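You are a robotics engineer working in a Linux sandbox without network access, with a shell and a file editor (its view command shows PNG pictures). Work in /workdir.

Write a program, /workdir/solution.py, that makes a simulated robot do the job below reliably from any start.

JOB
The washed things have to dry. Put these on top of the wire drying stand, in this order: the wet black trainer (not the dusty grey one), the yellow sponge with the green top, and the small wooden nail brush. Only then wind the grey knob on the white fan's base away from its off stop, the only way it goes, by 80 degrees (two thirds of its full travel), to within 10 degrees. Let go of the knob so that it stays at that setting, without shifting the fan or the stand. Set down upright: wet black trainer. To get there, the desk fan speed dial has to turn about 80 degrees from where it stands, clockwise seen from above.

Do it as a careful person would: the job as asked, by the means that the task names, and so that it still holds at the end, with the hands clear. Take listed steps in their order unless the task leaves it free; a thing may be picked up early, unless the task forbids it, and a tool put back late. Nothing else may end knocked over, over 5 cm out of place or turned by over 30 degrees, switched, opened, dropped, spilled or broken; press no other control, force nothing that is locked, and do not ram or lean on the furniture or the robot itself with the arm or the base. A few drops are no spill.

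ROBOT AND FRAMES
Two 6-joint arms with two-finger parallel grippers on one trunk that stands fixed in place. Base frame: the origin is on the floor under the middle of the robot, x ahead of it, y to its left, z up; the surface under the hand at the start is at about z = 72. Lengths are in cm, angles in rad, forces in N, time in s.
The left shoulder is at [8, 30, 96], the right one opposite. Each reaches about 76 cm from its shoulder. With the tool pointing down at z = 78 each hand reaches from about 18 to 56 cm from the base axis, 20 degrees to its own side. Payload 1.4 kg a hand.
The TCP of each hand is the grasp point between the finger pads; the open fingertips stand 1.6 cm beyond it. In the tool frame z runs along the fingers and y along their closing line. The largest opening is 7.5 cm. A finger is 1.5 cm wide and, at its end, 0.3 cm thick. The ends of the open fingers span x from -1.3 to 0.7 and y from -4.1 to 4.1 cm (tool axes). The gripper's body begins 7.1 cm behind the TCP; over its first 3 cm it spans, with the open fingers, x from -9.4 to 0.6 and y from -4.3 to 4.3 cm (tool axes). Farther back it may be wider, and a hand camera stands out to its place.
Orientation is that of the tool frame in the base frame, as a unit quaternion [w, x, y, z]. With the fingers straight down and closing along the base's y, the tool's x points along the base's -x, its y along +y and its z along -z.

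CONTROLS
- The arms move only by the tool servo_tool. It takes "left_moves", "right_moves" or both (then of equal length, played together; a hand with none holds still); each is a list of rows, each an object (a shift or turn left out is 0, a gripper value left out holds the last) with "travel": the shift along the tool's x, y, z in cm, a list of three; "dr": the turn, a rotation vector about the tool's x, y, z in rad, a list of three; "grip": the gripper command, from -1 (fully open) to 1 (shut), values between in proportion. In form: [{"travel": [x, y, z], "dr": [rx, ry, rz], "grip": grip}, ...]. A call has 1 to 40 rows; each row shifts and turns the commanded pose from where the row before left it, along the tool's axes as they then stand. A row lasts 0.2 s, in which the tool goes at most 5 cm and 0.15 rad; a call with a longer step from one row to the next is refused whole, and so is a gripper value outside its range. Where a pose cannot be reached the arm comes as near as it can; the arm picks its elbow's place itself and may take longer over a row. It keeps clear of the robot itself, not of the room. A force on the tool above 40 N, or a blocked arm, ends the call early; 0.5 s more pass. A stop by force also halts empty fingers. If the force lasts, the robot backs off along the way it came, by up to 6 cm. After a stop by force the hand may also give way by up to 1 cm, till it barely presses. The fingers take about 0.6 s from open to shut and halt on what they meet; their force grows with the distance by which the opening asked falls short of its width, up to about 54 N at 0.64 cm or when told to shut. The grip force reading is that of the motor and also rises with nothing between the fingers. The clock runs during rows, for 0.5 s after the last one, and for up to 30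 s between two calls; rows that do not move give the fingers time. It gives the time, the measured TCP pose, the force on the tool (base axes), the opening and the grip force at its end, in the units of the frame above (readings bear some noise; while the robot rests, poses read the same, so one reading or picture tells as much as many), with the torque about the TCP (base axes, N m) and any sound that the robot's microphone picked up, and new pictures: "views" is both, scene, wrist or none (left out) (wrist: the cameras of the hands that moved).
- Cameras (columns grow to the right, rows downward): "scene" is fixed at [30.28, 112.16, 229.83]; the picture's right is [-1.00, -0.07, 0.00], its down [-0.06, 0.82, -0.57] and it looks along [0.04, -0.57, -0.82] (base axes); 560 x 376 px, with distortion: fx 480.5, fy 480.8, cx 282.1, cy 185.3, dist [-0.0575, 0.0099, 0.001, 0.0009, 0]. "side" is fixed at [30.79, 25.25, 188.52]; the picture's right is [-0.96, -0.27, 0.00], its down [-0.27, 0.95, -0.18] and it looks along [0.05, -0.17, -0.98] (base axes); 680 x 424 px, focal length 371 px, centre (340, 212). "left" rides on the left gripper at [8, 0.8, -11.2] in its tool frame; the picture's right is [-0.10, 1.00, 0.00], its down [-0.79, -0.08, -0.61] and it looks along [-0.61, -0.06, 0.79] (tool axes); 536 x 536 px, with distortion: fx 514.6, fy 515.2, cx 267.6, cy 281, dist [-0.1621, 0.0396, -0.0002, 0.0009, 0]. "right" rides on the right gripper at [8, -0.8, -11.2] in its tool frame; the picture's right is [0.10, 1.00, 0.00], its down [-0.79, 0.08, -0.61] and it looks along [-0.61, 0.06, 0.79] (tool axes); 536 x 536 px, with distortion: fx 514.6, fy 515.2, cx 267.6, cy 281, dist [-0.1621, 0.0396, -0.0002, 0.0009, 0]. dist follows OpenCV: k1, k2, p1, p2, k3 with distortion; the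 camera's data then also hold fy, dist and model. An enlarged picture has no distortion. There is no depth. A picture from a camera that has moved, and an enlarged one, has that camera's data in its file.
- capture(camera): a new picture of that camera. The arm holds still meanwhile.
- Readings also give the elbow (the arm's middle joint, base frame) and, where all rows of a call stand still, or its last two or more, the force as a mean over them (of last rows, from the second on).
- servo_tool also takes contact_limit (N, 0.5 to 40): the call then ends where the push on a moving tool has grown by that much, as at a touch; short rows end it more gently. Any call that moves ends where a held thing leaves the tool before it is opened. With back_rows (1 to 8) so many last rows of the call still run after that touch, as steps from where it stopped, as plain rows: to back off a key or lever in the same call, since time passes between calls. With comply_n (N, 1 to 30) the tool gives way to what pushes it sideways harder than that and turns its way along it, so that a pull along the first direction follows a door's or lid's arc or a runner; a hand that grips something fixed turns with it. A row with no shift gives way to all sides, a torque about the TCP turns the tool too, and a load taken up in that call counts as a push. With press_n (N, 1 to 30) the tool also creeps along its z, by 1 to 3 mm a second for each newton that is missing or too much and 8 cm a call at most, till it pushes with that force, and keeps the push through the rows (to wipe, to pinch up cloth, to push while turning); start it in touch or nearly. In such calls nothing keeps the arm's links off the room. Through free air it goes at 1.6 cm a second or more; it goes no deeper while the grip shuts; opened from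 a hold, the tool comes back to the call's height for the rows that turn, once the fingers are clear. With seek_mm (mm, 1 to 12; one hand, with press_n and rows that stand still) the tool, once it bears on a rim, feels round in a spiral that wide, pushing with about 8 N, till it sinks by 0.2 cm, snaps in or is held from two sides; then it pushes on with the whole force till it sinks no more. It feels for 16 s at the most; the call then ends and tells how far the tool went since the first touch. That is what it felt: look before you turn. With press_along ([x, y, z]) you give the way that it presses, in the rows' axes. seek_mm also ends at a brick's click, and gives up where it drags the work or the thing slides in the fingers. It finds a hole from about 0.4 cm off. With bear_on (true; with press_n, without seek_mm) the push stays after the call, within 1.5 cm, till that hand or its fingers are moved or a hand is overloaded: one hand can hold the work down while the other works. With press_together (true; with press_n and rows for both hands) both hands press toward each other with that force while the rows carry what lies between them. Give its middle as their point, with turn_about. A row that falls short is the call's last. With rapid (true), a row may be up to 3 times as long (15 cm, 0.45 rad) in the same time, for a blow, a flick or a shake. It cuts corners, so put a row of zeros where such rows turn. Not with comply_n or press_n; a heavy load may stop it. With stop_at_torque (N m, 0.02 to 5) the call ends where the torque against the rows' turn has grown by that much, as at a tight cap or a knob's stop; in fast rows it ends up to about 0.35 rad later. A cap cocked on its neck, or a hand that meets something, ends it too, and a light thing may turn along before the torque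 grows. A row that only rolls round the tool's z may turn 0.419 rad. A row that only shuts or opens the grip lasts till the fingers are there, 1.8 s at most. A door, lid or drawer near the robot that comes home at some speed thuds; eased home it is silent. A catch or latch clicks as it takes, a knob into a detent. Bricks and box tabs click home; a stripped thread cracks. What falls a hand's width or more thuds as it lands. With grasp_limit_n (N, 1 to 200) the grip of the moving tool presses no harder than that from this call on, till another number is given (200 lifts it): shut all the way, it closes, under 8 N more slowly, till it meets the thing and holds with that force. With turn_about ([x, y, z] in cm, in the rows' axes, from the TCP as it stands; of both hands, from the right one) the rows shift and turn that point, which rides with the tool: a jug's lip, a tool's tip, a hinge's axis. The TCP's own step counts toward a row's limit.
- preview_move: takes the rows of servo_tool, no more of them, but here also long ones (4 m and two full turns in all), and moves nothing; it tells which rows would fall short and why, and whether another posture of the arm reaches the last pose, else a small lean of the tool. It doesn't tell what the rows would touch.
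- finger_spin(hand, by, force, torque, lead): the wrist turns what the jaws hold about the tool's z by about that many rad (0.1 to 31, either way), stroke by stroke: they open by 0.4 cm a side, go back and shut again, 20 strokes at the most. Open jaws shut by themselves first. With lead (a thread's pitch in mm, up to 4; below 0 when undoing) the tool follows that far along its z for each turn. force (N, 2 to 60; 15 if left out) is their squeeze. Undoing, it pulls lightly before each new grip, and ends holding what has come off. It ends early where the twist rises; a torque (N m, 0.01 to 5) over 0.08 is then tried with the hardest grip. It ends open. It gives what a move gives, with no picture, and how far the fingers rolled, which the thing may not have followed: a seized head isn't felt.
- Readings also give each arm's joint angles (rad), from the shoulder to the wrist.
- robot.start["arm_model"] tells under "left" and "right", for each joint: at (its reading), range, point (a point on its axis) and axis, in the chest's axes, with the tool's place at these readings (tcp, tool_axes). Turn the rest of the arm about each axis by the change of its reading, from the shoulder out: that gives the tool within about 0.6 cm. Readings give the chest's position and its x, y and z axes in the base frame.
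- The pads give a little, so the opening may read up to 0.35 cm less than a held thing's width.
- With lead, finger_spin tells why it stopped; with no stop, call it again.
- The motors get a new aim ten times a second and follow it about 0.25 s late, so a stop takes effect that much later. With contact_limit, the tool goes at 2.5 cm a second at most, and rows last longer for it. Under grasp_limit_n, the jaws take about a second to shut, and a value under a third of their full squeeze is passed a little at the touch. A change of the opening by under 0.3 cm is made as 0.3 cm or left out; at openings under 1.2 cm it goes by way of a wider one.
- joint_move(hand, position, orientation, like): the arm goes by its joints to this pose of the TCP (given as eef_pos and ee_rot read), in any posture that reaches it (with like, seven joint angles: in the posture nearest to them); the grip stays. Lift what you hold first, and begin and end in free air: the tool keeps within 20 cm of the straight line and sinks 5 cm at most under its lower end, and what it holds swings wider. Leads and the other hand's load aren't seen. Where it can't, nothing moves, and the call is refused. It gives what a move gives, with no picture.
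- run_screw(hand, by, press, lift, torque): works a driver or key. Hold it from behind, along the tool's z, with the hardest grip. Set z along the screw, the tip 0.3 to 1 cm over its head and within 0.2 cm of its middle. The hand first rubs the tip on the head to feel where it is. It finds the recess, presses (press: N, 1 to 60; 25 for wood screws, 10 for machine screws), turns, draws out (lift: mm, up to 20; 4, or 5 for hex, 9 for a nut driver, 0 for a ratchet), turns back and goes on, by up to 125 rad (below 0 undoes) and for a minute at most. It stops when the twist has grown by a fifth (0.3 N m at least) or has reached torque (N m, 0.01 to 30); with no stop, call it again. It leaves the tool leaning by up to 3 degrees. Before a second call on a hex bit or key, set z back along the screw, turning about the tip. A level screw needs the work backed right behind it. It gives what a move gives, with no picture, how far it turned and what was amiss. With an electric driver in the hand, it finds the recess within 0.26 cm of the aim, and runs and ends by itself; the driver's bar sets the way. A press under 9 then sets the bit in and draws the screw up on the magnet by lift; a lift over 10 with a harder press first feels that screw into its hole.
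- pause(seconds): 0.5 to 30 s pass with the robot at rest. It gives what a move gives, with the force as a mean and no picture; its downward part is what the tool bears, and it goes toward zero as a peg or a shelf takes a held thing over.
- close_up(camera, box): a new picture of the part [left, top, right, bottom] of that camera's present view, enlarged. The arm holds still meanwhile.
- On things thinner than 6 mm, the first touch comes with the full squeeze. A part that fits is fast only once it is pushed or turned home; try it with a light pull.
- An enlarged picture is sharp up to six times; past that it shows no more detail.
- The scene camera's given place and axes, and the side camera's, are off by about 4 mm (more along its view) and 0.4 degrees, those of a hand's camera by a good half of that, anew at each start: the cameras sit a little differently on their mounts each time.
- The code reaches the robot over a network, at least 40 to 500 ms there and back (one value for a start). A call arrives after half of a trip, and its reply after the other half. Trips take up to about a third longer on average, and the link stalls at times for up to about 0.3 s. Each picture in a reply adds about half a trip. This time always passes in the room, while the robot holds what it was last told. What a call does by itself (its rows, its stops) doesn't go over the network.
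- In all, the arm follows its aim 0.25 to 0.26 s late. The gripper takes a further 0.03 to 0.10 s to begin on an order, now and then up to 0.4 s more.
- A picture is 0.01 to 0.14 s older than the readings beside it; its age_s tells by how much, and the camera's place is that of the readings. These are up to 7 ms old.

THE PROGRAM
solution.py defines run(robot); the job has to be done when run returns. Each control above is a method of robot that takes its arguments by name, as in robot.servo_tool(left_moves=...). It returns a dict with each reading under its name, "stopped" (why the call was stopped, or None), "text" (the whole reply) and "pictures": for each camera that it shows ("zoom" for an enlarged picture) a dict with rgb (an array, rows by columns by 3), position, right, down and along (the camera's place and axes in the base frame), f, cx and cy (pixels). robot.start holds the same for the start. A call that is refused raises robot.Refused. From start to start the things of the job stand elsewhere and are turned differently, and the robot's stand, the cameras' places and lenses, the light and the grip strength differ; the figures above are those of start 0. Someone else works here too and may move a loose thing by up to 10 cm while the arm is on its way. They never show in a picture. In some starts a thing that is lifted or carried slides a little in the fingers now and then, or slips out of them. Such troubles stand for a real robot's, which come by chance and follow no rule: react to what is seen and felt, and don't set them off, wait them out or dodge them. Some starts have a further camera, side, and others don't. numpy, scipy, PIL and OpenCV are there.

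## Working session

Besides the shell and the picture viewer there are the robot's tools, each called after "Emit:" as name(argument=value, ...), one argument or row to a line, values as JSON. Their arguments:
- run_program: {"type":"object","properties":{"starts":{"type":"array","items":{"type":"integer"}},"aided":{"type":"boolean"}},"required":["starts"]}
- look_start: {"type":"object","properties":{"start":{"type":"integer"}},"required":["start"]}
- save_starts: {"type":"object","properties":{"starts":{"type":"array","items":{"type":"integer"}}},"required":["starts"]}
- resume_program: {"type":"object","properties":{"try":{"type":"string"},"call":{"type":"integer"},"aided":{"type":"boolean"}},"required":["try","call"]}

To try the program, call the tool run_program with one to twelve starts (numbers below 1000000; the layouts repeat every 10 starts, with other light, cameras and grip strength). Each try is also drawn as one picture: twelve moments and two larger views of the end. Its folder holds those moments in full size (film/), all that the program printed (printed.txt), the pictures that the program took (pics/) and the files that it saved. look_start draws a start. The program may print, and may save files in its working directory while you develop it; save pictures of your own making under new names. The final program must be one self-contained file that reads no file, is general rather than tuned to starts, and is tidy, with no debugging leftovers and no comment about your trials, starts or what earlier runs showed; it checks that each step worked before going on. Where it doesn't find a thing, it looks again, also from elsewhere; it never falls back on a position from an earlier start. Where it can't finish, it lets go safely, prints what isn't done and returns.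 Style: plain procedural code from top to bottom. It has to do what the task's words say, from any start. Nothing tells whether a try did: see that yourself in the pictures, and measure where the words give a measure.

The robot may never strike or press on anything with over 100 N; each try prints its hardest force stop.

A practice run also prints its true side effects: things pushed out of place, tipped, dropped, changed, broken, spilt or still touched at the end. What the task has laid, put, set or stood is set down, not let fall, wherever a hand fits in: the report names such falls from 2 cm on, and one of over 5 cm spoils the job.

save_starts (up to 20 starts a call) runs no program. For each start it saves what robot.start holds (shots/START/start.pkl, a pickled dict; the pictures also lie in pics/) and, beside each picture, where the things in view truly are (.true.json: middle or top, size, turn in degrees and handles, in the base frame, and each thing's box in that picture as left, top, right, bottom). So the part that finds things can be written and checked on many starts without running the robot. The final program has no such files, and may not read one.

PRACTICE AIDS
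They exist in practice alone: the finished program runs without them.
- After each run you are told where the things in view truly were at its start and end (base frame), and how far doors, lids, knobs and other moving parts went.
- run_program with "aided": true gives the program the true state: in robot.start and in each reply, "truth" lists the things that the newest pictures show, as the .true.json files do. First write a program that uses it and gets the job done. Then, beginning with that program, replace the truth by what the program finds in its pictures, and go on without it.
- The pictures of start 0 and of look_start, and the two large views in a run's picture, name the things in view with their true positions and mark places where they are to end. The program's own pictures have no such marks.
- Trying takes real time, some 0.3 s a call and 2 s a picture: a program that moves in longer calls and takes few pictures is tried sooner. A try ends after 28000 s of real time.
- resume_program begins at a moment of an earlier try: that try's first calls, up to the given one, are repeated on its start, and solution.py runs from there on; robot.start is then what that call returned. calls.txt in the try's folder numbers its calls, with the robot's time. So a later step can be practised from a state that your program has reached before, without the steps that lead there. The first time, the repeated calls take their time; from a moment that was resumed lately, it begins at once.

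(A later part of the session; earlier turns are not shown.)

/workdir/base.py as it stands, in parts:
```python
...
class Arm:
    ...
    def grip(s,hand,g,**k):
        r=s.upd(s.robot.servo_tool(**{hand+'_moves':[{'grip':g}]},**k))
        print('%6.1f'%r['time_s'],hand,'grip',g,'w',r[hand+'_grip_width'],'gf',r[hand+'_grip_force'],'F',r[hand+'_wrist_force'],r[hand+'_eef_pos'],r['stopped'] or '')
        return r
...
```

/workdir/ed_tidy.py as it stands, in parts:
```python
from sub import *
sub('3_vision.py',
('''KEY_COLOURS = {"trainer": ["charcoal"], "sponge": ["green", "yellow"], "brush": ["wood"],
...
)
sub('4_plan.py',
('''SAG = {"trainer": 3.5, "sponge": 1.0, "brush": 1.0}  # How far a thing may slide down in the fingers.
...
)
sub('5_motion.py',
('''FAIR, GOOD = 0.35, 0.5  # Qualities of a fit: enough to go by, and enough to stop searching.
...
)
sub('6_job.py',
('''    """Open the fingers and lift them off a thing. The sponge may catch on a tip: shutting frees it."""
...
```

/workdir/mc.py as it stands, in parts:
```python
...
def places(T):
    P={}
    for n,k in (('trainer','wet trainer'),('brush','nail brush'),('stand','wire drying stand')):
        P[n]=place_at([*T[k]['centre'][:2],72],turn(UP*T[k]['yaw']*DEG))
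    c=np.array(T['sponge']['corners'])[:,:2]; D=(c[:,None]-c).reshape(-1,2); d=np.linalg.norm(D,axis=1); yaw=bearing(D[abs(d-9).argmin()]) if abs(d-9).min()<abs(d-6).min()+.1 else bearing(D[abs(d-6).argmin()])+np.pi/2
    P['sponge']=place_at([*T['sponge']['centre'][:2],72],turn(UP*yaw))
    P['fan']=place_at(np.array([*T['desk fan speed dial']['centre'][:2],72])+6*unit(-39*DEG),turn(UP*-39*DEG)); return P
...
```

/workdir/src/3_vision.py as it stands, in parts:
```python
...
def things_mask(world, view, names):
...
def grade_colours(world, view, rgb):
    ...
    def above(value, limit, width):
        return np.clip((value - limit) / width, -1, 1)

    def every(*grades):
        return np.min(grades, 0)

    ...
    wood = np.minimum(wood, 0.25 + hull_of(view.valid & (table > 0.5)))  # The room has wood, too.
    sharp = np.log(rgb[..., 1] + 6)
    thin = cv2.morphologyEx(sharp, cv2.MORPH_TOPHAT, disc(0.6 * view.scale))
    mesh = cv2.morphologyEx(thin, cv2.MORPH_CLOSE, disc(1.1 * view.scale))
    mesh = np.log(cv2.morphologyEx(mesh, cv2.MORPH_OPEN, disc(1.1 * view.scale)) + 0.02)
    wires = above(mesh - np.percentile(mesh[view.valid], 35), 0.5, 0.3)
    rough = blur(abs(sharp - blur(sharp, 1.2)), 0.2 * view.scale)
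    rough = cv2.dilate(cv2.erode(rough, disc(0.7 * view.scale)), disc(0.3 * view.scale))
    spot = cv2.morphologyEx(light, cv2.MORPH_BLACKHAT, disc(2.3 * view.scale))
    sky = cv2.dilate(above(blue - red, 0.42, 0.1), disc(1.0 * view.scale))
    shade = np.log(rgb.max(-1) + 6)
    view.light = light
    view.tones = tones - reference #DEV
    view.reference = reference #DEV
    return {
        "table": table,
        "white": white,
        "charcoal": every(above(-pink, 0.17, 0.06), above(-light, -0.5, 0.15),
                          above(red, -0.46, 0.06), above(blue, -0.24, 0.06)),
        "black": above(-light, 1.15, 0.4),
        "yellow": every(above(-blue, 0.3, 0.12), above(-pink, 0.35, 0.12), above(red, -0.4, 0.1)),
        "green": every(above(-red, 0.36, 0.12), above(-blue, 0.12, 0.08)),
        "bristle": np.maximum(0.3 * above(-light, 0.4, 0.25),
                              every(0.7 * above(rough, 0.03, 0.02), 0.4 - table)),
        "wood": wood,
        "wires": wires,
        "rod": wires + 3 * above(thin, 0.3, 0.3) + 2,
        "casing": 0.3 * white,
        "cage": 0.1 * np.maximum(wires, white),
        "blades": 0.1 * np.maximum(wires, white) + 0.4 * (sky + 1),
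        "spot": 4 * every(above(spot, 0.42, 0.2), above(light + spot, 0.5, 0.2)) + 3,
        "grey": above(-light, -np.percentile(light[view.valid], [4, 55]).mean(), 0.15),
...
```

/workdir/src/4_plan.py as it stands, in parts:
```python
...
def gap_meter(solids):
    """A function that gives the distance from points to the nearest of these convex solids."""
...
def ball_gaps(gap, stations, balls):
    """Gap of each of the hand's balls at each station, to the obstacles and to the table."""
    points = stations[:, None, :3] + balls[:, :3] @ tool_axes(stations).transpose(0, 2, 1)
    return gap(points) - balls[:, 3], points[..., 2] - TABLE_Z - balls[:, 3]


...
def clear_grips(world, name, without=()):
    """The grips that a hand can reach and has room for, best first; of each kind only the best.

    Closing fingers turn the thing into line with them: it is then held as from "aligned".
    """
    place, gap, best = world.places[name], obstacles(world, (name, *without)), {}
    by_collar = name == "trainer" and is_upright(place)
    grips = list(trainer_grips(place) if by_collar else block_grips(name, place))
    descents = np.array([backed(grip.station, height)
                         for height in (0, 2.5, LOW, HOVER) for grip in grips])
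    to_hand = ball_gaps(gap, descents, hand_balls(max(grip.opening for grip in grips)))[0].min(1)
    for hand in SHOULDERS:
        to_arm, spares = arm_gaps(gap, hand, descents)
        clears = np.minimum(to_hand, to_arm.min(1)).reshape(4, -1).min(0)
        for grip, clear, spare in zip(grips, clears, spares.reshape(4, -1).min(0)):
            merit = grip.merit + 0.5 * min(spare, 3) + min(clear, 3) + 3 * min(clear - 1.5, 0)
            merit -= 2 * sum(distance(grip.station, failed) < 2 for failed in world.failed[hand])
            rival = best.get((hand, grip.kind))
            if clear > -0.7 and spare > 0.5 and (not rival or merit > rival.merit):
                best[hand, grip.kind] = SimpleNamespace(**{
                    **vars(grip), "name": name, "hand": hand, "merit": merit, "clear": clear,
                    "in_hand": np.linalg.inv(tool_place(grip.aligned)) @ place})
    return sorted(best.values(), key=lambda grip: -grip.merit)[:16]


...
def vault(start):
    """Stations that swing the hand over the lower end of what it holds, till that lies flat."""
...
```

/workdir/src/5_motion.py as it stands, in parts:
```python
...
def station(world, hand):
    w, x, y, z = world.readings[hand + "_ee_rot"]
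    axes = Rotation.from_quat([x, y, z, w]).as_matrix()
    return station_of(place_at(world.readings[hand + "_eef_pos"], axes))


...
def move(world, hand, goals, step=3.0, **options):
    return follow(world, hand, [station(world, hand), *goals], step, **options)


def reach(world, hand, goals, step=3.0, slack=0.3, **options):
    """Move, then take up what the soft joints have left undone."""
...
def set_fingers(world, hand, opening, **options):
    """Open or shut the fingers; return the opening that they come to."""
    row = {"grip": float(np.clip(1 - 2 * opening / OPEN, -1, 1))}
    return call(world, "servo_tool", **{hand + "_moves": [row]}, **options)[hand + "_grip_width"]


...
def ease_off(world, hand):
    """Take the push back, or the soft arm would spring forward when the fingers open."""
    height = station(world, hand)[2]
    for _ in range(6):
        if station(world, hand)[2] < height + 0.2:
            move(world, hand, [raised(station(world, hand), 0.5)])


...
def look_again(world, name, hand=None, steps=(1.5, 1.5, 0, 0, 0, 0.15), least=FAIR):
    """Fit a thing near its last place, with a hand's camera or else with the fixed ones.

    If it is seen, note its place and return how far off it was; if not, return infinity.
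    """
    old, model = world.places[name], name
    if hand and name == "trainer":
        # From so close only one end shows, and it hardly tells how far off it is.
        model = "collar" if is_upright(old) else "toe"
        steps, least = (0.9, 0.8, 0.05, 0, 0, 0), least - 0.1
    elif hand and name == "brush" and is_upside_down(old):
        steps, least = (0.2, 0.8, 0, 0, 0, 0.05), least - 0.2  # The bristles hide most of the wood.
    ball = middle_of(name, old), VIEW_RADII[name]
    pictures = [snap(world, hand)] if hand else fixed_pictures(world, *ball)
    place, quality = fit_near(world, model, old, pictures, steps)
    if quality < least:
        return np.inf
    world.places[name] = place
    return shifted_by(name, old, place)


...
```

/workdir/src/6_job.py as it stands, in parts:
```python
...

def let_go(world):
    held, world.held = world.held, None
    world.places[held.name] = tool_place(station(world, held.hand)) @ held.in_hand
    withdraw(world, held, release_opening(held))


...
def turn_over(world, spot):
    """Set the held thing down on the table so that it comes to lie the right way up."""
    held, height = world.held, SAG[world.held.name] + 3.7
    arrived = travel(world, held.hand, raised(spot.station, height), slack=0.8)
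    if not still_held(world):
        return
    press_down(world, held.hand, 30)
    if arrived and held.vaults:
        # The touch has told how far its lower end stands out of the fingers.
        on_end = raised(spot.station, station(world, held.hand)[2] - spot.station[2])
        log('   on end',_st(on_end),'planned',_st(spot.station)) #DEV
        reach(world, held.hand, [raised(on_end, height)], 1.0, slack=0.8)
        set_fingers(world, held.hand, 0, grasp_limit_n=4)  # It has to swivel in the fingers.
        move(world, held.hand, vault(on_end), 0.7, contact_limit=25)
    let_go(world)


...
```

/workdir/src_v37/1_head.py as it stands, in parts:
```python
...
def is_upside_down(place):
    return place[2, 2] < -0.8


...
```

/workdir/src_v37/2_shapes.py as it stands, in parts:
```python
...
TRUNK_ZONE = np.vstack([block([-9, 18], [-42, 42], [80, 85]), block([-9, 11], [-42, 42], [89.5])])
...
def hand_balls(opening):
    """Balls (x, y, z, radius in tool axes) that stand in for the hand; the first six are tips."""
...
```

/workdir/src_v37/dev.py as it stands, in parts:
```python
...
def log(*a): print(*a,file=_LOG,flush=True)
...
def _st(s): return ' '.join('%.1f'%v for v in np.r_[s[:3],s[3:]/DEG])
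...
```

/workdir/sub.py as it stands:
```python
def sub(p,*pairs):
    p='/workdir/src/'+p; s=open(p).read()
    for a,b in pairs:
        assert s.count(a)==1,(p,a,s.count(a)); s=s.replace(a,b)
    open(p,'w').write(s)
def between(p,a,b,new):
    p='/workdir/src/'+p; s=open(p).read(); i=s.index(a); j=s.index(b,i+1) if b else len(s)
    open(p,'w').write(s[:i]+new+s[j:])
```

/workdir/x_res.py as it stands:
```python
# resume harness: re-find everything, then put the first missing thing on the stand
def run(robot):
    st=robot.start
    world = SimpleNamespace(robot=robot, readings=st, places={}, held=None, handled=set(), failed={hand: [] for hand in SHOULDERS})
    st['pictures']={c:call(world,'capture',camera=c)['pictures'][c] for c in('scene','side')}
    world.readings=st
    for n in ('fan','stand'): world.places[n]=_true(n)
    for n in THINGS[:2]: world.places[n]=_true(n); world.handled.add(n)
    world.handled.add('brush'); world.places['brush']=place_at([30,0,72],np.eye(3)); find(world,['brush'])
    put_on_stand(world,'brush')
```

```bash
cd /workdir && export OMP_NUM_THREADS=1 OPENBLAS_NUM_THREADS=1 && python3 - <<'EOF'
from sub import *
sub('3_vision.py',
 ('''    spot = cv2.morphologyEx(light, cv2.MORPH_BLACKHAT''','''    # Among the stand's wires, the bare table looks rough as well.
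    wiry = things_mask(world, view, world.places.keys() & {"stand"})
    rough = every(0.7 * above(rough, 0.03, 0.02), np.where(wiry, 0.4 - table, 1))
    spot = cv2.morphologyEx(light, cv2.MORPH_BLACKHAT'''),
 ('''        "bristle": np.maximum(0.3 * above(-light, 0.4, 0.25),
                              every(0.7 * above(rough, 0.03, 0.02), 0.4 - table)),''',
  '''        "bristle": np.maximum(0.3 * above(-light, 0.4, 0.25), rough),'''))
sub('5_motion.py',
 ('''    elif hand and name == "brush" and is_upside_down(old):
        steps, least = (0.2, 0.8, 0, 0, 0, 0.05), least - 0.2  # The bristles hide most of the wood.
''','''    elif name == "brush" and is_upside_down(old):
        # The bristles hide most of the wood.
        steps, least = (0.2, 0.8, 0, 0, 0, 0.05) if hand else steps, least - 0.2
'''))
sub('4_plan.py',
 ('''    to_hand = ball_gaps(gap, descents, hand_balls(max(grip.opening for grip in grips)))[0].min(1)
''','''    balls = hand_balls(max(grip.opening for grip in grips))
    to_hand = ball_gaps(gap, descents, balls)[0].min(1)
    to_hand[ball_gaps(gap_meter([TRUNK_ZONE]), descents, balls)[0].min(1) < 0] -= 0.6
'''),
 ('merit -= 2 * sum(distance','merit -= 5 * sum(distance'))
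between('6_job.py','        # The touch has told how far','    let_go(world)\n\n\ndef set_on_stand','''        # It stands on end now. Take it anew near its top, and so lightly that it can swivel.
        log('   on end',_st(station(world, held.hand)),'planned',_st(spot.station)) #DEV
        ease_off(world, held.hand)
        set_fingers(world, held.hand, held.width + 0.6)
        reach(world, held.hand, [spot.station], 0.8)
        if set_fingers(world, held.hand, 0, grasp_limit_n=4) > 1:
            move(world, held.hand, vault(spot.station), 0.7, contact_limit=25)
''')
EOF
sed -n '/^def turn_over/,/^def set_on_stand/p' src/6_job.py; ./build.sh dev x_res.py; cat t41.py; python3 t41.py bset2.pkl | tail -5
```

```text
def turn_over(world, spot):
    """Set the held thing down on the table so that it comes to lie the right way up."""
    held, height = world.held, SAG[world.held.name] + 3.7
    arrived = travel(world, held.hand, raised(spot.station, height), slack=0.8)
    if not still_held(world):
        return
    press_down(world, held.hand, 30)
    if arrived and held.vaults:
        # It stands on end now. Take it anew near its top, and so lightly that it can swivel.
        log('   on end',_st(station(world, held.hand)),'planned',_st(spot.station)) #DEV
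        ease_off(world, held.hand)
        set_fingers(world, held.hand, held.width + 0.6)
        reach(world, held.hand, [spot.station], 0.8)
        if set_fingers(world, held.hand, 0, grasp_limit_n=4) > 1:
            move(world, held.hand, vault(spot.station), 0.7, contact_limit=25)
    let_go(world)


def set_on_stand(world, spot):
1591 solution.py
exec(open('dv.py').read())
import os
if os.path.exists('patch.py') and 'nopatch' not in sys.argv: exec(open('patch.py').read())
rng=np.random.default_rng(0); S=pickle.load(open(sys.argv[1],'rb')); ims=[]; bad=0; out=[]; Q={}
for s in S:
    w=s['w']; foot=np.array([*(s['c'][:2]+rng.normal(0,1,2)),72. if s['c'][2]<80 else 84.8]); v=make_view(w,s['pic'],s['c'],14)
    P,q=fit_any_way(w,[s['pic']],'brush',foot); roll=np.arccos(P[2,2].clip(-1,1))/DEG
    Q.setdefault((round(s['tilt']/90),bool(s['c'][2]>80)),[]).append(float(round(q,2))); wrong=abs(roll-s['tilt'])>40; bad+=wrong
    if wrong or s['tag'].startswith('1000'): ims.append(show(v,'brush',P,'%s %d>%d %.2f'%(s['tag'],s['tilt'],roll,q),['table','bristle','wood']))
    out.append((s['tag'],s['tilt'],round(roll),round(q,2))) if wrong else 0
print(bad,len(S),out); print({k:sorted(v)[:8] for k,v in Q.items()})
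sheet(ims[:24],'v/a.png',4,440,220)
0 124 []
{(0, False): [0.58, 0.67, 0.7, 0.73, 0.74, 0.75, 0.75, 0.76], (1, False): [0.91, 0.95, 0.96, 0.97], (0, True): [0.39, 0.5, 0.52, 0.59, 0.65, 0.71, 0.72, 0.72], (2, False): [0.0, 0.29, 0.33, 0.73, 0.76, 0.81, 0.85, 0.92], (2, True): [0.58, 0.71], (1, True): [0.37]}
```

Emit:
resume_program(
  try="062_start170",
  call=85,
  aided=true,
)

```text
start 170: the program ran to its end; ended at 656 s after 223 calls; force stops 0; side effects: none; picture: runs/066_start170/film.png
truly, at the start (base frame, cm): wet trainer middle [39.6, 39.9, 77.5], turned -78.0 degrees; wire drying stand top [57.4, 5.8, 84.8], turned -154.0 degrees; sponge middle [38.1, -32.7, 73.6]; nail brush middle [31.5, 12.0, 73.7], turned 63.0 degrees; desk fan speed dial middle [61.3, -28.2, 76.7], turned to 0.0 degrees (shut 0.0, open 120.0); desk fan vanes middle [63.5, -30.0, 98.5], turned to -0.6 degrees (shut 0.0, open 180.0); desk fan middle [66.7, -32.6, 91.9], turned -129.0 degrees; wire drying stand middle [57.4, 5.8, 78.4], turned -154.0 degrees
truly, at the end (base frame, cm): wet trainer middle [60.4, 7.4, 90.3], turned -35.0 degrees; wire drying stand top [57.5, 5.5, 84.8], turned -152.0 degrees; sponge middle [54.4, -3.4, 86.4]; nail brush middle [46.0, 3.8, 86.5], turned 82.0 degrees; desk fan speed dial middle [61.3, -28.2, 76.7], turned to 0.0 degrees (shut 0.0, open 120.0); desk fan vanes middle [63.5, -30.0, 98.5], turned to -0.6 degrees (shut 0.0, open 180.0)
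truly, parts that move: desk fan speed dial turns from 0 (shut) to 120 (open) degrees: 0 at the start, 0 to 0 on the way, 0 at the end; desk fan vanes turns from 0 (shut) to 180 (open) degrees: -0.6 at the start, -0.6 to -0.6 on the way, -0.6 at the end
```

Emit:
resume_program(
  try="062_start173",
  call=93,
  aided=true,
)

```text
start 173: the program ran to its end; ended at 1142 s after 371 calls; force stops 0; side effects: sponge tipped; picture: runs/067_start173/film.png
truly, at the start (base frame, cm): wet trainer middle [49.3, 30.1, 77.5], turned 180.0 degrees; wire drying stand top [58.8, 0.8, 84.8], turned -180.0 degrees; sponge middle [33.5, -22.6, 73.6]; nail brush middle [28.6, 0.5, 73.7], turned 42.0 degrees; desk fan speed dial middle [61.3, -28.2, 76.7], turned to 0.0 degrees (shut 0.0, open 120.0); desk fan vanes middle [63.5, -30.0, 98.5], turned to -0.6 degrees (shut 0.0, open 180.0); desk fan middle [66.7, -32.6, 91.9], turned -129.0 degrees; wire drying stand middle [58.8, 0.8, 78.4], turned -180.0 degrees
truly, at the end (base frame, cm): wet trainer middle [58.4, -1.0, 90.3], turned -137.0 degrees; wire drying stand top [60.8, -2.7, 84.8], turned -175.0 degrees; sponge middle [53.0, -25.8, 74.3]; nail brush middle [34.7, 34.4, 73.7], turned 81.0 degrees; desk fan speed dial middle [61.3, -28.2, 76.7], turned to 0.0 degrees (shut 0.0, open 120.0); desk fan vanes middle [63.5, -30.0, 98.5], turned to -0.6 degrees (shut 0.0, open 180.0)
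truly, parts that move: desk fan speed dial turns from 0 (shut) to 120 (open) degrees: 0 at the start, 0 to 0 on the way, 0 at the end; desk fan vanes turns from 0 (shut) to 180 (open) degrees: -0.6 at the start, -0.6 to -0.6 on the way, -0.6 at the end
Traceback (most recent call last):
  File "solution.py", line 1586, in run
    try: _run(robot)
         ~~~~^^^^^^^
  File "solution.py", line 1519, in run
    put_on_stand(world,'brush')
    ~~~~~~~~~~~~^^^^^^^^^^^^^^^
  File "solution.py", line 1369, in put_on_stand
    raise Unfinished(f"the {name} could not be taken, or did not stay on the stand")
<run_path>.Unfinished: the brush could not be taken, or did not stay on the stand
```

Emit:
resume_program(
  try="062_start178",
  call=84,
  aided=true,
)

```text
start 178: the program ran to its end; ended at 511 s after 145 calls; force stops 0; side effects: nail brush tipped; nail brush was dropped, not set down; nail brush was let fall 25 cm into its place; picture: runs/068_start178/film.png
truly, at the start (base frame, cm): wet trainer middle [36.9, 36.9, 77.5], turned 47.0 degrees; wire drying stand top [49.9, 3.6, 84.8], turned 176.0 degrees; sponge middle [30.0, -29.0, 73.6]; nail brush middle [24.9, 5.3, 73.7], turned 91.0 degrees; desk fan speed dial middle [56.3, -28.2, 76.7], turned to 0.0 degrees (shut 0.0, open 120.0); wire drying stand middle [49.9, 3.6, 78.4], turned 176.0 degrees; desk fan vanes middle [58.5, -30.0, 98.5], turned to -0.6 degrees (shut 0.0, open 180.0); desk fan middle [61.7, -32.6, 91.9], turned -129.0 degrees
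truly, at the end (base frame, cm): wet trainer middle [52.1, 9.1, 90.3], turned -20.0 degrees; wire drying stand top [49.9, 3.6, 84.8], turned 177.0 degrees; sponge middle [43.4, -1.5, 86.4]; nail brush middle [28.1, -0.5, 73.7], turned 30.0 degrees; desk fan speed dial middle [56.3, -28.2, 76.7], turned to 0.0 degrees (shut 0.0, open 120.0); desk fan vanes middle [58.5, -30.0, 98.5], turned to -0.6 degrees (shut 0.0, open 180.0); desk fan middle [61.7, -32.6, 91.9], turned -129.0 degrees
truly, parts that move: desk fan speed dial turns from 0 (shut) to 120 (open) degrees: 0 at the start, 0 to 0 on the way, 0 at the end; desk fan vanes turns from 0 (shut) to 180 (open) degrees: -0.6 at the start, -0.6 to -0.6 on the way, -0.6 at the end
Traceback (most recent call last):
  File "solution.py", line 1586, in run
    try: _run(robot)
         ~~~~^^^^^^^
  File "solution.py", line 1519, in run
    put_on_stand(world,'brush')
    ~~~~~~~~~~~~^^^^^^^^^^^^^^^
  File "solution.py", line 1369, in put_on_stand
    raise Unfinished(f"the {name} could not be taken, or did not stay on the stand")
<run_path>.Unfinished: the brush could not be taken, or did not stay on the stand
```

```bash
cd /workdir && grep -vE "^ +path|fit (open|fingers)" runs/067_start173/log.txt | cut -c1-150 | head -230
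```

```text
 253.5 r n14  21.1 -33.0 99.6 -10.0 0.7 14.9 w 0.0 F [ 2  2 -3]  
   search brush #3 q 0.34 (array([23.8,  1.9, 73.8]), array([ 0.8, -0.6,  0. ])) err [-2.3  1.4  1.8  2.2] tilt 180
 263.3 l n1 grip -1.00 20.9 32.7 100.1 10.0 -0.5 15.9 w 7.51 F [1 1 0]  
 266.6 l n11  22.1 10.1 101.2 -50.6 0.0 0.1 w 7.51 F [-3  4 -3]  
   search brush #4 q 0.58 (array([24.7, -4.4, 75.3]), array([ 0., -0., -1.])) err [-1.4 -4.9  3.3  2.2] tilt 180
 272.8 l n11  21.2 32.9 100.0 9.1 0.3 15.1 w 7.51 F [ 1 -2  0]  
   fit brush #6 q 0.26 up [ 0. -0.] moved 4.2 err [-1.8 -0.9  3.3 -1.2] tilt 180
 275.5 l n1 grip -1.00 21.2 32.9 100.0 9.2 0.3 15.1 w 7.51 F [ 0 -1  1]  
 281.4 l n22  29.6 6.4 82.5 -126.9 0.2 48.8 w 7.51 F [-6  1  0]  
   along q 0.34 [23.9 -1.2 75.3] [ 0.  0. -1.] err [-2.2 -1.7  3.3 54.2] tilt 180
 287.9 l n22  21.1 33.0 99.6 9.4 -0.4 14.1 w 7.51 F [-2 -2 -5]  
   fit brush #9 q 0.13 up [ 0. -0.] moved 3.6 err [-1.5 -1.3  3.3 20.5] tilt 180
== plan brush RIGHTING ('right', '24.7 -3.7 73.9 108.2 0.0 49.0', '8.8', '->', '34.0 -30.0 79.3 -80.0 0.0 -49.0', '23.0')
 293.0 r n1 grip -1.00 21.1 -33.0 99.8 -9.7 0.8 15.1 w 7.51 F [ 1  1 -2]  
 298.5 r n20  26.5 -9.8 82.4 107.5 -0.0 48.7 w 7.51 F [-1 -2  0]  
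   fit brush #10 q -0.33 up [0. 0.] moved 2.4 err [-0.6 -1.4  3.3 62.1] tilt 180
 300.2 r n1 grip -1.00 26.5 -9.8 82.4 107.7 -0.0 48.6 w 7.51 F [-2  0  1]  
 302.2 r n6  26.5 -9.9 86.5 107.9 0.6 48.4 w 7.51 F [-1  0 -3]  
 303.3 r n1 grip -1.00 26.6 -9.9 86.5 107.9 0.6 48.4 w 7.51 F [ 0  0 -2]  
 306.3 r n11  28.2 -15.4 91.3 108.0 -0.5 48.7 w 7.51 F [-3  2 -2]  
 311.6 r n20  21.2 -32.9 99.8 -9.5 0.5 14.8 w 7.51 F [-2  2 -2]  
   search brush #12 q 0.33 (array([23.8,  1.9, 73.8]), array([ 0.8, -0.6,  0. ])) err [-2.3  1.4  1.8  1.7] tilt 180
 321.9 l n1 grip -1.00 21.1 33.1 99.7 9.5 -0.4 14.3 w 7.51 F [-1  0 -2]  
 325.5 l n12  17.8 9.9 101.1 -59.3 0.1 0.2 w 7.51 F [-3  4 -3]  
   search brush #13 q 0.56 (array([24.2, -4.5, 75.3]), array([ 0., -0., -1.])) err [-1.9 -5.   3.3  3.5] tilt 180
 331.2 l n12  21.3 32.9 100.3 9.1 0.5 15.1 w 7.51 F [2 0 2]  
   fit brush #15 q 0.26 up [ 0. -0.] moved 4.5 err [-1.7 -0.8  3.3 -1.5] tilt 180
 333.9 l n1 grip -1.00 21.3 32.9 100.3 9.0 0.4 15.1 w 7.51 F [2 0 1]  
 339.7 l n22  29.9 6.8 82.4 -126.5 0.3 48.8 w 7.51 F [-6  2  1]  
   along q 0.34 [23.6 -1.2 75.3] [ 0.  0. -1.] err [-2.5 -1.7  3.3 51.6] tilt 180
 346.4 l n22  21.2 32.8 99.7 9.1 -0.2 14.4 w 7.51 F [-2  1 -2]  
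   fit brush #18 q 0.15 up [ 0. -0.] moved 3.8 err [-1.6 -1.2  3.3 17.3] tilt 180
== plan brush RIGHTING ('left', '25.3 1.8 73.9 -108.7 0.0 49.0', '11.2', '->', '34.0 30.0 79.3 80.0 0.0 -49.0', '25.4')
 354.2 l n1 grip -1.00 21.2 32.8 99.7 9.2 -0.1 14.4 w 7.51 F [-1  0 -2]  
 359.7 l n20  27.5 7.9 82.6 -107.7 0.7 48.6 w 7.51 F [-5  2  1]  
   fit brush #19 q -0.00 up [ 0. -0.] moved 4.1 err [-4.4  0.5  3.3 28.4] tilt 180
 361.4 l n1 grip -1.00 27.5 7.9 82.6 -107.7 0.7 48.6 w 7.51 F [-3  1  1]  
 363.4 l n6  27.3 8.0 86.5 -107.9 -0.6 48.4 w 7.51 F [-1  0 -2]  
 364.4 l n1 grip -1.00 27.3 8.0 86.5 -107.8 -0.6 48.4 w 7.51 F [ 1  0 -2]  
 367.4 l n11  29.2 13.5 91.2 -108.4 0.3 48.7 w 7.51 F [-2 -1 -2]  
 372.8 l n20  21.1 32.7 99.8 9.6 -1.1 15.7 w 7.51 F [-2  1 -3]  
   search brush #21 q 0.33 (array([23.7,  1.9, 73.8]), array([ 0.8, -0.6,  0. ])) err [-2.4  1.4  1.8  2.3] tilt 180
 382.5 l n1 grip -1.00 21.1 32.7 99.9 9.8 -1.1 15.8 w 7.51 F [-1 -1 -2]  
 385.9 l n11  18.0 10.5 101.2 -58.2 -0.3 0.0 w 7.51 F [0 0 0]  
   search brush #22 q 0.56 (array([24.3, -4.4, 75.3]), array([ 0., -0., -1.])) err [-1.8 -4.9  3.3  1.5] tilt 180
 391.5 l n11  21.3 32.9 100.3 9.3 0.3 15.0 w 7.51 F [ 2 -2  1]  
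   fit brush #24 q 0.26 up [ 0. -0.] moved 4.2 err [-1.7 -0.9  3.3  0.3] tilt 180
 394.1 l n1 grip -1.00 21.3 32.9 100.3 9.4 0.4 15.0 w 7.51 F [2 0 2]  
 400.1 l n22  29.5 6.8 82.4 -125.4 0.4 48.4 w 7.51 F [-5  1  0]  
   along q 0.36 [23.5 -0.8 75.3] [ 0.  0. -1.] err [-2.6 -1.3  3.3 58.2] tilt 180
 406.4 l n22  21.2 32.7 99.7 9.2 -0.5 14.3 w 7.51 F [ 2 -1  1]  
   fit brush #27 q 0.10 up [ 0. -0.] moved 4.1 err [-1.3 -1.1  3.3 24.3] tilt 180
== plan brush RIGHTING ('right', '24.5 -3.3 73.9 127.2 0.0 49.0', '8.4', '->', '34.0 -30.0 79.3 -80.0 0.0 -49.0', '22.6')
 413.9 r n1 grip -1.00 21.4 -33.0 100.0 -9.8 0.6 15.1 w 7.51 F [0 0 0]  
 419.7 r n22  28.1 -8.4 82.5 126.3 -0.1 48.7 w 7.51 F [-4 -1  1]  
   fit brush #28 q -0.09 up [0. 0.] moved 3.1 err [-4.8 -1.4  3.3 46.7] tilt 180
 421.3 r n1 grip -1.00 28.1 -8.3 82.4 126.4 0.0 48.7 w 7.51 F [-3 -1  0]  
 423.4 r n6  27.9 -8.4 86.3 126.6 1.0 48.9 w 7.51 F [ 0 -1 -3]  
 424.4 r n1 grip -1.00 27.9 -8.4 86.3 126.6 1.0 48.9 w 7.51 F [ 0  0 -3]  
 427.4 r n11  31.4 -12.3 91.1 126.4 -0.9 48.9 w 7.51 F [-3  1  0]  
 433.1 r n22  21.2 -33.0 99.9 -9.4 -0.3 15.1 w 7.51 F [-2  2 -3]  
 434.1 l n1 grip -1.00 21.2 32.8 99.7 9.5 -0.4 14.4 w 7.51 F [ 1 -1 -2]  
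 437.8 l n12  17.4 10.5 101.1 -59.7 0.1 0.2 w 7.51 F [-2  4 -3]  
   search brush #29 q 0.57 (array([24.3, -4.5, 75.3]), array([ 0., -0., -1.])) err [-1.8 -5.   3.3  3. ] tilt 180
 443.6 l n12  21.1 32.7 100.3 9.1 0.6 14.7 w 7.51 F [ 0  0 -1]  
 445.0 l n1 grip -1.00 21.1 32.8 100.3 9.3 0.5 14.7 w 7.51 F [1 0 2]  
 450.7 l n22  29.3 2.9 82.5 -122.5 0.4 48.6 w 7.51 F [-2  2  2]  
   along q 0.16 [22.7 -2.5 75.3] [ 0. -0. -1.] err [ -3.4  -3.    3.3 -33.2] tilt 180
 456.9 l n21  21.2 32.7 99.7 8.7 -0.4 14.4 w 7.51 F [-1 -2 -4]  
== plan brush RIGHTING ('left', '25.7 -2.3 73.9 -123.0 0.0 49.0', '11.5', '->', '34.0 30.0 79.3 80.0 0.0 -49.0', '25.8')
 461.7 l n1 grip -1.00 21.2 32.8 99.8 8.9 -0.4 14.3 w 7.51 F [-1 -2 -2]  
 467.2 l n21  29.6 3.2 82.5 -121.7 0.3 48.1 w 7.51 F [-7  3  2]  
   fit brush #31 q 0.36 up [ 0. -0.] moved 0.9 err [-2.4 -4.5  3.3  2.3] tilt 180
 470.1 l n7  25.9 -1.1 80.0 -124.2 0.6 49.1 w 7.51 F [0 0 2]  
 471.3 l n2  25.2 -1.8 79.1 -123.4 0.2 49.4 w 7.51 F [0 0 1]  
   fit brush #32 q 0.37 up [ 0. -0.] moved 0.9 err [-2.6 -4.   3.3  7.9] tilt 180
 473.1 l n1 grip -0.65 25.1 -1.8 79.0 -123.5 -0.1 49.5 w 6.21 F [-1  2  1]  
 475.8 l n9  24.7 -1.4 77.8 -118.4 -0.0 49.4 w 6.21 F [1 1 2]  
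   aside -0.00
 478.1 l n5  24.6 -1.3 74.9 -118.3 -0.3 49.8 w 6.18 F [-2  4 10]  
   target 24.8 -1.2 73.9 -118.1 0.0 49.0
      truth nail brush [26.7, 0.5, 73.7] 63.0 180 
 480.7 l n1 grip 1.00 25.1 -1.7 74.8 -118.3 1.3 50.5 w 3.6 F [-1  4  7]  
      truth nail brush [25.3, 1.9, 76.3] 63.0 175 
 482.5 l n5  23.9 -0.4 77.4 -118.0 -3.0 47.3 w 3.6 F [-3  3 -2]  
      truth nail brush [26.0, 1.2, 77.7] 63.0 177 
 483.9 l n3  24.7 -1.1 78.9 -118.0 -0.3 47.9 w 3.6 F [ 0  1 -4]  
      truth nail brush [33.5, 23.9, 85.9] -130.0 108 
 493.9 l n40  33.5 24.3 84.7 41.1 -1.8 -26.5 w 3.6 F [-6 -1  0]  
      truth nail brush [34.8, 28.7, 85.0] 37.0 85 
 496.8 l n10  34.3 29.7 84.0 78.9 -1.3 -49.3 w 3.6 F [-2 -2  3]  
      truth nail brush [34.6, 28.6, 78.8] 35.0 85 
 501.6 l n20 PRESS 34.1 29.6 77.7 79.1 -0.7 -49.8 w 3.6 F [-1  0  1]  
      truth nail brush [34.6, 28.7, 77.1] 35.0 85 
 504.0 l n8 PRESS 34.1 29.6 75.9 79.3 -0.4 -50.0 w 3.6 F [-3 -1  6]  
      truth nail brush [34.7, 28.7, 77.2] 35.0 85 
 506.4 l n8 PRESS 34.1 29.6 76.0 79.3 -0.3 -50.2 w 3.6 F [-2 -2  6]  
   on end 34.1 29.6 76.0 79.3 -0.3 -50.2 planned 34.0 30.0 79.3 80.0 0.0 -49.0
 507.4 l n1  34.2 29.5 76.0 79.4 -0.3 -50.0 w 3.6 F [-1  0  2]  
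 508.4 l n1  34.2 29.6 76.1 79.4 -0.3 -50.0 w 3.6 F [2 1 0]  
      truth nail brush [34.6, 28.6, 77.2] 35.0 85 
 509.5 l n1  34.1 29.5 76.1 79.5 -0.3 -50.2 w 3.6 F [ 3  2 -3]  
      truth nail brush [34.5, 28.6, 77.5] 35.0 85 
 510.5 l n1  34.0 29.5 76.5 79.4 -0.4 -50.1 w 3.6 F [ 1  1 -3]  
      truth nail brush [34.4, 29.8, 76.5] 78.0 71 
 511.7 l n1 grip -0.12 34.1 29.5 76.6 79.3 -0.6 -49.9 w 4.18 F [ 2  1 -2]  
 513.3 l n4  34.1 29.9 79.5 80.2 -0.3 -49.6 w 4.18 F [ 2  0 -1]  
 514.7 l n1 grip 1.00 34.0 29.9 79.6 80.2 -0.1 -49.8 w 3.62 F [ 0 -1  0]  
      truth nail brush [34.9, 34.4, 73.8] 81.0 5 
 520.7 l n25  35.0 35.8 75.5 80.5 -0.1 -22.2 w 3.6 F [2 1 3]  
      truth nail brush [34.7, 34.4, 73.7] 81.0 0 
 521.9 l n1 grip -0.36 35.4 36.7 74.7 80.1 -0.5 -18.9 w 5.1 F [-2  0  2]  
 524.0 l n6  34.9 36.4 78.5 80.3 0.2 -19.5 w 5.1 F [ 1  1 -2]  
 525.0 l n1 grip -0.36 34.9 36.4 78.5 80.3 0.2 -19.5 w 5.1 F [ 1  0 -3]  
 527.2 l n7  35.7 38.2 83.1 80.1 -0.2 -19.1 w 5.1 F [ 1  0 -2]  
 531.5 l n13  21.2 33.1 100.3 10.1 1.1 16.1 w 5.1 F [1 1 3]  
   search brush #34 q 0.71 (array([34. , 34.4, 72. ]), array([0., 0., 1.])) err [-0.7  0.   0.  -1.7] tilt 0
 538.1 l n1 grip -1.00 21.1 33.1 100.2 10.2 1.1 16.1 w 7.48 F [1 2 2]  
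 540.6 l n5  22.5 33.7 100.3 12.2 0.2 -0.6 w 7.48 F [-3 -1 -3]  
   search brush #35 q 0.92 (array([37.1, 33.4, 72. ]), array([0., 0., 1.])) err [ 2.4 -1.   0.   0.8] tilt 0
   fit brush #37 q 0.69 up [0. 0.] moved 3.5 err [-0.6  0.1  0.  -2.3] tilt 0
 547.4 l n1 grip -1.00 22.5 33.7 100.3 12.2 0.0 -0.5 w 7.48 F [-2 -1 -2]  
 551.2 l n11  33.5 32.3 82.9 78.4 -0.2 20.7 w 7.48 F [-3  1  0]  
   along q 0.81 [35.6 34.9 72. ] [0. 0. 1.] err [0.9 0.5 0.  0. ] tilt 0
 555.9 l n11  21.3 33.0 99.8 10.2 0.3 14.7 w 7.48 F [ 0 -2 -2]  
   fit brush #40 q 0.69 up [0. 0.] moved 1.7 err [-0.6  0.   0.  -1.7] tilt 0
== plan brush ('right', '33.5 31.5 74.3 79.3 0.0 49.0', '-0.6', '->', '64.8 -6.7 87.1 40.3 0.0 49.0', '10.4')
 563.9 r n1 grip -1.00 21.2 -33.1 100.0 -10.2 -0.3 15.3 w 7.51 F [0 1 0]  
 569.6 r n22  32.4 25.4 83.3 78.7 0.0 49.6 w 7.51 F [ -6 -10   2]  
   fit brush #41 q 0.69 up [0. 0.] moved 4.1 err [ 0.7  3.3  1.8 -3.6] tilt 0
 572.7 r n9  34.1 32.3 82.0 78.6 0.2 49.3 w 7.51 F [-2 -4  2]  
 573.8 r n3  34.1 32.3 82.1 78.5 0.1 49.4 w 7.51 F [-2 -4  2]  
   fit brush #42 q 0.79 up [0. 0.] moved 0.6 err [ 0.5  2.9  1.8 -1.1] tilt 0
 575.8 r n1 grip -0.65 34.0 32.3 81.8 78.5 -0.1 49.2 w 6.29 F [1 1 0]  
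 577.1 r n6  34.0 32.1 82.2 79.4 0.2 49.0 w 6.29 F [-1 -2  2]  
   aside 0.26
 579.4 r n5  33.8 31.8 77.5 79.5 0.5 47.8 w 6.29 F [ 2  6 -1]  
 580.6 r n4  33.7 31.6 76.7 79.8 0.5 47.0 w 6.29 F [ 3  5 -2] STOP stopped in row 2 (right hand): the force on the tool changed by as much as  
   target 34.7 34.3 75.8 79.9 -0.0 49.0
 581.7 r n1 grip -0.68 33.9 31.8 77.4 79.7 0.3 47.7 w 6.29 F [ 2  4 -1]  
 583.7 r n6  33.9 31.8 81.6 79.6 0.3 48.0 w 6.29 F [-2 -2  0]  
 584.7 r n1 grip -0.68 33.9 31.8 81.6 79.6 0.3 48.0 w 6.29 F [-1 -2 -1]  
 587.7 r n11  32.8 26.1 85.5 79.5 0.6 46.9 w 6.29 F [ 6 10 -1]  
 593.2 r n22  21.5 -33.2 99.5 -9.8 1.0 15.2 w 6.29 F [-2  2 -2]  
   search brush #44 q 0.71 (array([34. , 34.4, 72. ]), array([0., 0., 1.])) err [-0.7  0.   0.  -1.6] tilt 0
 601.2 l n1 grip -1.00 21.4 33.0 99.8 10.2 0.4 15.0 w 7.48 F [ 0 -1  0]  
 603.3 l n4  16.6 32.7 99.0 13.3 -0.0 15.1 w 7.48 F [ 3 -1  2]  
   search brush #45 q 0.91 (array([38.5, 33.6, 72. ]), array([0., 0., 1.])) err [ 3.8 -0.8  0.   0.2] tilt 0
 607.4 l n3  20.5 33.0 99.6 11.6 -0.1 14.2 w 7.48 F [-2  1 -3]  
   fit brush #47 q 0.70 up [0. 0.] moved 4.6 err [-0.6  0.2  0.  -1.6] tilt 0
 612.0 l n1 grip -1.00 20.5 33.0 99.6 11.2 -0.0 14.3 w 7.48 F [-1  0 -1]  
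 615.6 l n11  34.0 32.4 83.1 78.7 -0.6 20.9 w 7.48 F [-6  2  0]  
   along q 0.87 [35.3 33.7 72. ] [0. 0. 1.] err [ 0.6 -0.7  0.  -1.6] tilt 0
 620.3 l n11  21.1 33.0 99.8 10.2 0.4 14.5 w 7.48 F [ 1 -2 -3]  
   fit brush #50 q 0.70 up [0. 0.] moved 1.4 err [-0.6  0.1  0.  -2. ] tilt 0
== plan brush ('right', '33.5 31.5 74.3 64.0 0.0 49.0', '-2.0', '->', '64.8 -6.7 87.1 40.3 0.0 49.0', '9.0')
 628.8 r n1 grip -1.00 21.5 -33.3 99.6 -9.6 0.8 15.4 w 7.51 F [ 0  1 -1]  
 634.9 r n22  31.2 26.0 83.7 63.2 0.2 49.4 w 7.51 F [ -4 -10   1]  
 635.9 r n1  30.8 26.0 82.7 64.1 -0.1 48.7 w 7.51 F [-3 -6  1]  
   fit brush #51 q 0.62 up [0. 0.] moved 2.9 err [ 0.5  2.3  1.4 -1. ] tilt 0
 639.1 r n8  33.9 33.1 81.8 65.3 0.2 50.2 w 7.51 F [-2 -4  0]  
 640.1 r n2  33.9 33.1 81.9 65.3 0.2 50.2 w 7.51 F [-1 -2  1]  
   fit brush #52 q 0.78 up [0. 0.] moved 0.6 err [0.9 2.5 1.4 1.5] tilt 0
 642.1 r n1 grip -0.65 33.9 33.0 81.8 65.4 0.0 49.9 w 6.29 F [-1 -2  2]  
 643.8 r n7  34.4 32.7 82.5 67.3 0.2 49.9 w 6.29 F [-2 -3  2]  
   aside 0.21
 646.1 r n5  34.2 32.5 78.0 67.4 0.2 48.8 w 6.29 F [-1 -2  1]  
 647.5 r n4  34.4 32.7 77.2 67.4 0.2 48.8 w 6.29 F [-2 -4  0]  
   target 35.2 34.0 75.7 67.5 -0.0 49.0
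 648.5 r n1 grip -0.68 34.4 32.7 77.3 67.4 0.2 48.8 w 6.29 F [-2 -3  1]  
 650.5 r n6  34.3 32.2 80.3 67.3 0.2 47.9 w 6.29 F [ 0  3 -2]  
 651.5 r n1 grip -0.68 34.3 32.2 80.3 67.3 0.2 47.9 w 6.29 F [ 2  3 -2]  
 652.8 r n12  34.4 32.4 81.7 67.8 -0.0 48.8 w 6.29 F [-1 -2  1]  
 659.3 r n25  21.1 -33.1 99.6 -10.2 0.1 15.2 w 6.29 F [-1  2 -4]  
   search brush #54 q 0.71 (array([34. , 34.4, 72. ]), array([0., 0., 1.])) err [-0.7  0.   0.  -1.7] tilt 0
 667.5 l n1 grip -1.00 21.2 33.0 99.9 10.3 0.4 14.9 w 7.48 F [0 0 0]  
 669.7 l n4  16.9 32.5 98.6 12.3 -0.0 15.3 w 7.48 F [ 1 -1  2]  
   search brush #55 q 0.90 (array([38.4, 33.5, 72. ]), array([0., 0., 1.])) err [ 3.7 -0.9  0.   1.2] tilt 0
 674.2 l n4  20.6 33.0 99.7 11.1 -0.1 14.2 w 7.48 F [-2 -1 -2]  
   fit brush #57 q 0.70 up [0. 0.] moved 4.7 err [-0.6  0.   0.  -1.6] tilt 0
 678.9 l n1 grip -1.00 20.6 33.0 99.7 11.1 -0.1 14.2 w 7.48 F [-1 -1 -2]  
 682.2 l n11  34.0 32.3 83.1 78.9 -0.8 21.0 w 7.48 F [-3  1 -2]  
   along q 0.86 [35.3 33.7 72. ] [0. 0. 1.] err [ 0.6 -0.7  0.  -1.4] tilt 0
 687.2 l n12  21.1 33.0 99.7 10.1 0.5 14.2 w 7.48 F [ 1 -1 -2]  
   fit brush #60 q 0.70 up [0. 0.] moved 1.4 err [-0.6  0.1  0.  -1.8] tilt 0
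== plan brush ('right', '33.8 33.0 74.5 79.2 -15.0 49.0', '-2.2', '->', '64.8 -6.7 87.1 30.3 -7.5 49.0', '8.8')
 695.0 r n1 grip -1.00 21.2 -33.2 99.7 -10.3 0.2 14.9 w 7.51 F [ 0  2 -2]  
 701.3 r n23  30.5 27.4 83.5 78.7 -15.2 49.5 w 7.51 F [ -5 -12   2]  
   fit brush #61 q 0.68 up [0. 0.] moved 3.7 err [0.7 3.2 1.2 2. ] tilt 0
 704.5 r n9  32.7 34.2 81.8 82.4 -15.3 49.4 w 7.51 F [-2 -4  2]  
 705.5 r n3  32.7 34.2 81.8 82.4 -15.3 49.4 w 7.51 F [-2 -3  1]  
   fit brush #62 q 0.86 up [0. 0.] moved 0.7 err [0.7 2.6 1.2 0.1] tilt 0
 707.6 r n1 grip -0.65 32.5 34.0 80.9 83.0 -14.9 48.4 w 6.29 F [-1 -2  0]  
 709.2 r n7  33.2 34.2 82.5 81.6 -15.4 50.1 w 6.29 F [-1 -2  2]  
   aside -0.11
 711.6 r n5  34.1 33.9 78.9 81.0 -15.2 49.9 w 6.29 F [0 0 2]  
 712.6 r n5  34.1 33.9 78.9 81.0 -15.2 49.9 w 6.29 F [0 0 1]  
   target 35.1 35.5 75.7 81.1 -15.0 49.0
 713.6 r n1 grip -0.68 34.1 33.9 78.9 81.1 -15.3 49.7 w 6.29 F [-1  0  1]  
 715.6 r n6  33.3 33.7 81.0 81.7 -15.1 48.4 w 6.29 F [ 0 -2 -1]  
 716.7 r n1 grip -0.68 33.3 33.7 81.0 81.6 -15.1 48.6 w 6.29 F [ 1  1 -2]  
 717.7 r n13  33.3 33.7 81.0 81.6 -15.1 48.6 w 6.29 F [ 1  1 -1]  
 719.1 r n25  33.3 33.3 81.5 80.8 -14.7 48.3 w 6.29 F [3 7 0]  
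 720.1 r n40  33.2 33.3 81.5 80.8 -14.7 48.3 w 6.29 F [ 3  6 -2]  
      truth wet trainer [57.2, 5.0, 90.3] -162.0 0 
      truth sponge [50.9, -7.2, 86.4]   
      truth wire drying stand [58.9, 0.7, 78.4] -180.0 0 
 727.0 r n30  51.6 12.4 88.7 48.1 5.6 38.0 w 6.26 F [2 4 3]  
      truth wet trainer [56.7, 2.6, 90.3] -141.0 0 
      truth sponge [51.5, -11.9, 86.4]   
 735.9 r n40  30.0 -20.2 96.8 5.3 -0.3 20.7 w 6.29 F [3 3 1]  
 739.9 r n16  20.6 -33.0 100.4 -11.6 -2.4 14.4 w 6.29 F [ 0  2 -3]  
 740.9 l n1 grip -1.00 21.2 33.0 99.9 10.1 0.4 14.7 w 7.48 F [ 0 -1 -1]  
 743.1 l n4  16.7 32.5 98.5 12.6 0.0 15.4 w 7.48 F [1 2 4]  
   search brush #63 q 0.91 (array([38.5, 33.5, 72. ]), array([0., 0., 1.])) err [ 3.8 -0.9  0.   1. ] tilt 0
 747.1 l n4  20.6 33.0 99.5 11.0 -0.1 14.0 w 7.48 F [-2  0 -5]  
 750.2 l n1 grip -1.00 20.6 33.0 99.6 11.0 -0.1 14.1 w 7.48 F [-2  0 -2]  
 754.1 l n12  38.5 31.4 83.2 81.7 -0.8 20.8 w 7.48 F [-1  0  0]  
   along q 0.88 [35.3 33.2 72. ] [0. 0. 1.] err [ 0.6 -1.2  0.  -1.7] tilt 0
 759.1 l n12  21.1 32.9 99.8 10.0 0.6 14.6 w 7.48 F [ 0 -1 -1]  
== plan brush ('right', '34.7 30.3 74.5 79.3 -15.0 42.0', '-1.6', '->', '63.3 -6.7 87.1 30.3 -7.5 42.0', '9.3')
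 766.2 r n1 grip -1.00 20.7 -33.0 100.5 -11.7 -2.4 14.7 w 7.48 F [ 1  0 -1]  
 772.0 r n22  31.7 26.1 83.7 78.7 -14.9 42.8 w 7.48 F [ -4 -12   0]  
 773.0 r n1  31.6 26.0 82.7 79.5 -15.0 41.9 w 7.48 F [ -5 -11   1]  
   fit brush #65 q 0.72 up [0. 0.] moved 4.5 err [ 0.5  2.9  1.9 -0.7] tilt 0
 775.7 r n8  32.4 30.1 82.2 80.2 -15.1 42.0 w 7.48 F [ -5 -16   0]  
 776.7 r n5  32.4 30.1 82.2 80.0 -15.1 42.1 w 7.48 F [-3 -9  0]  
   fit brush #66 q 0.75 up [0. 0.] moved 0.2 err [0.4 2.9 1.9 1.1] tilt 0
 778.9 r n1 grip -0.65 32.3 30.1 82.0 80.2 -15.0 42.1 w 6.29 F [ -5 -12   0]  
 779.9 r n8  32.3 30.1 82.1 80.2 -15.0 42.1 w 6.29 F [-1 -5  1]  
```

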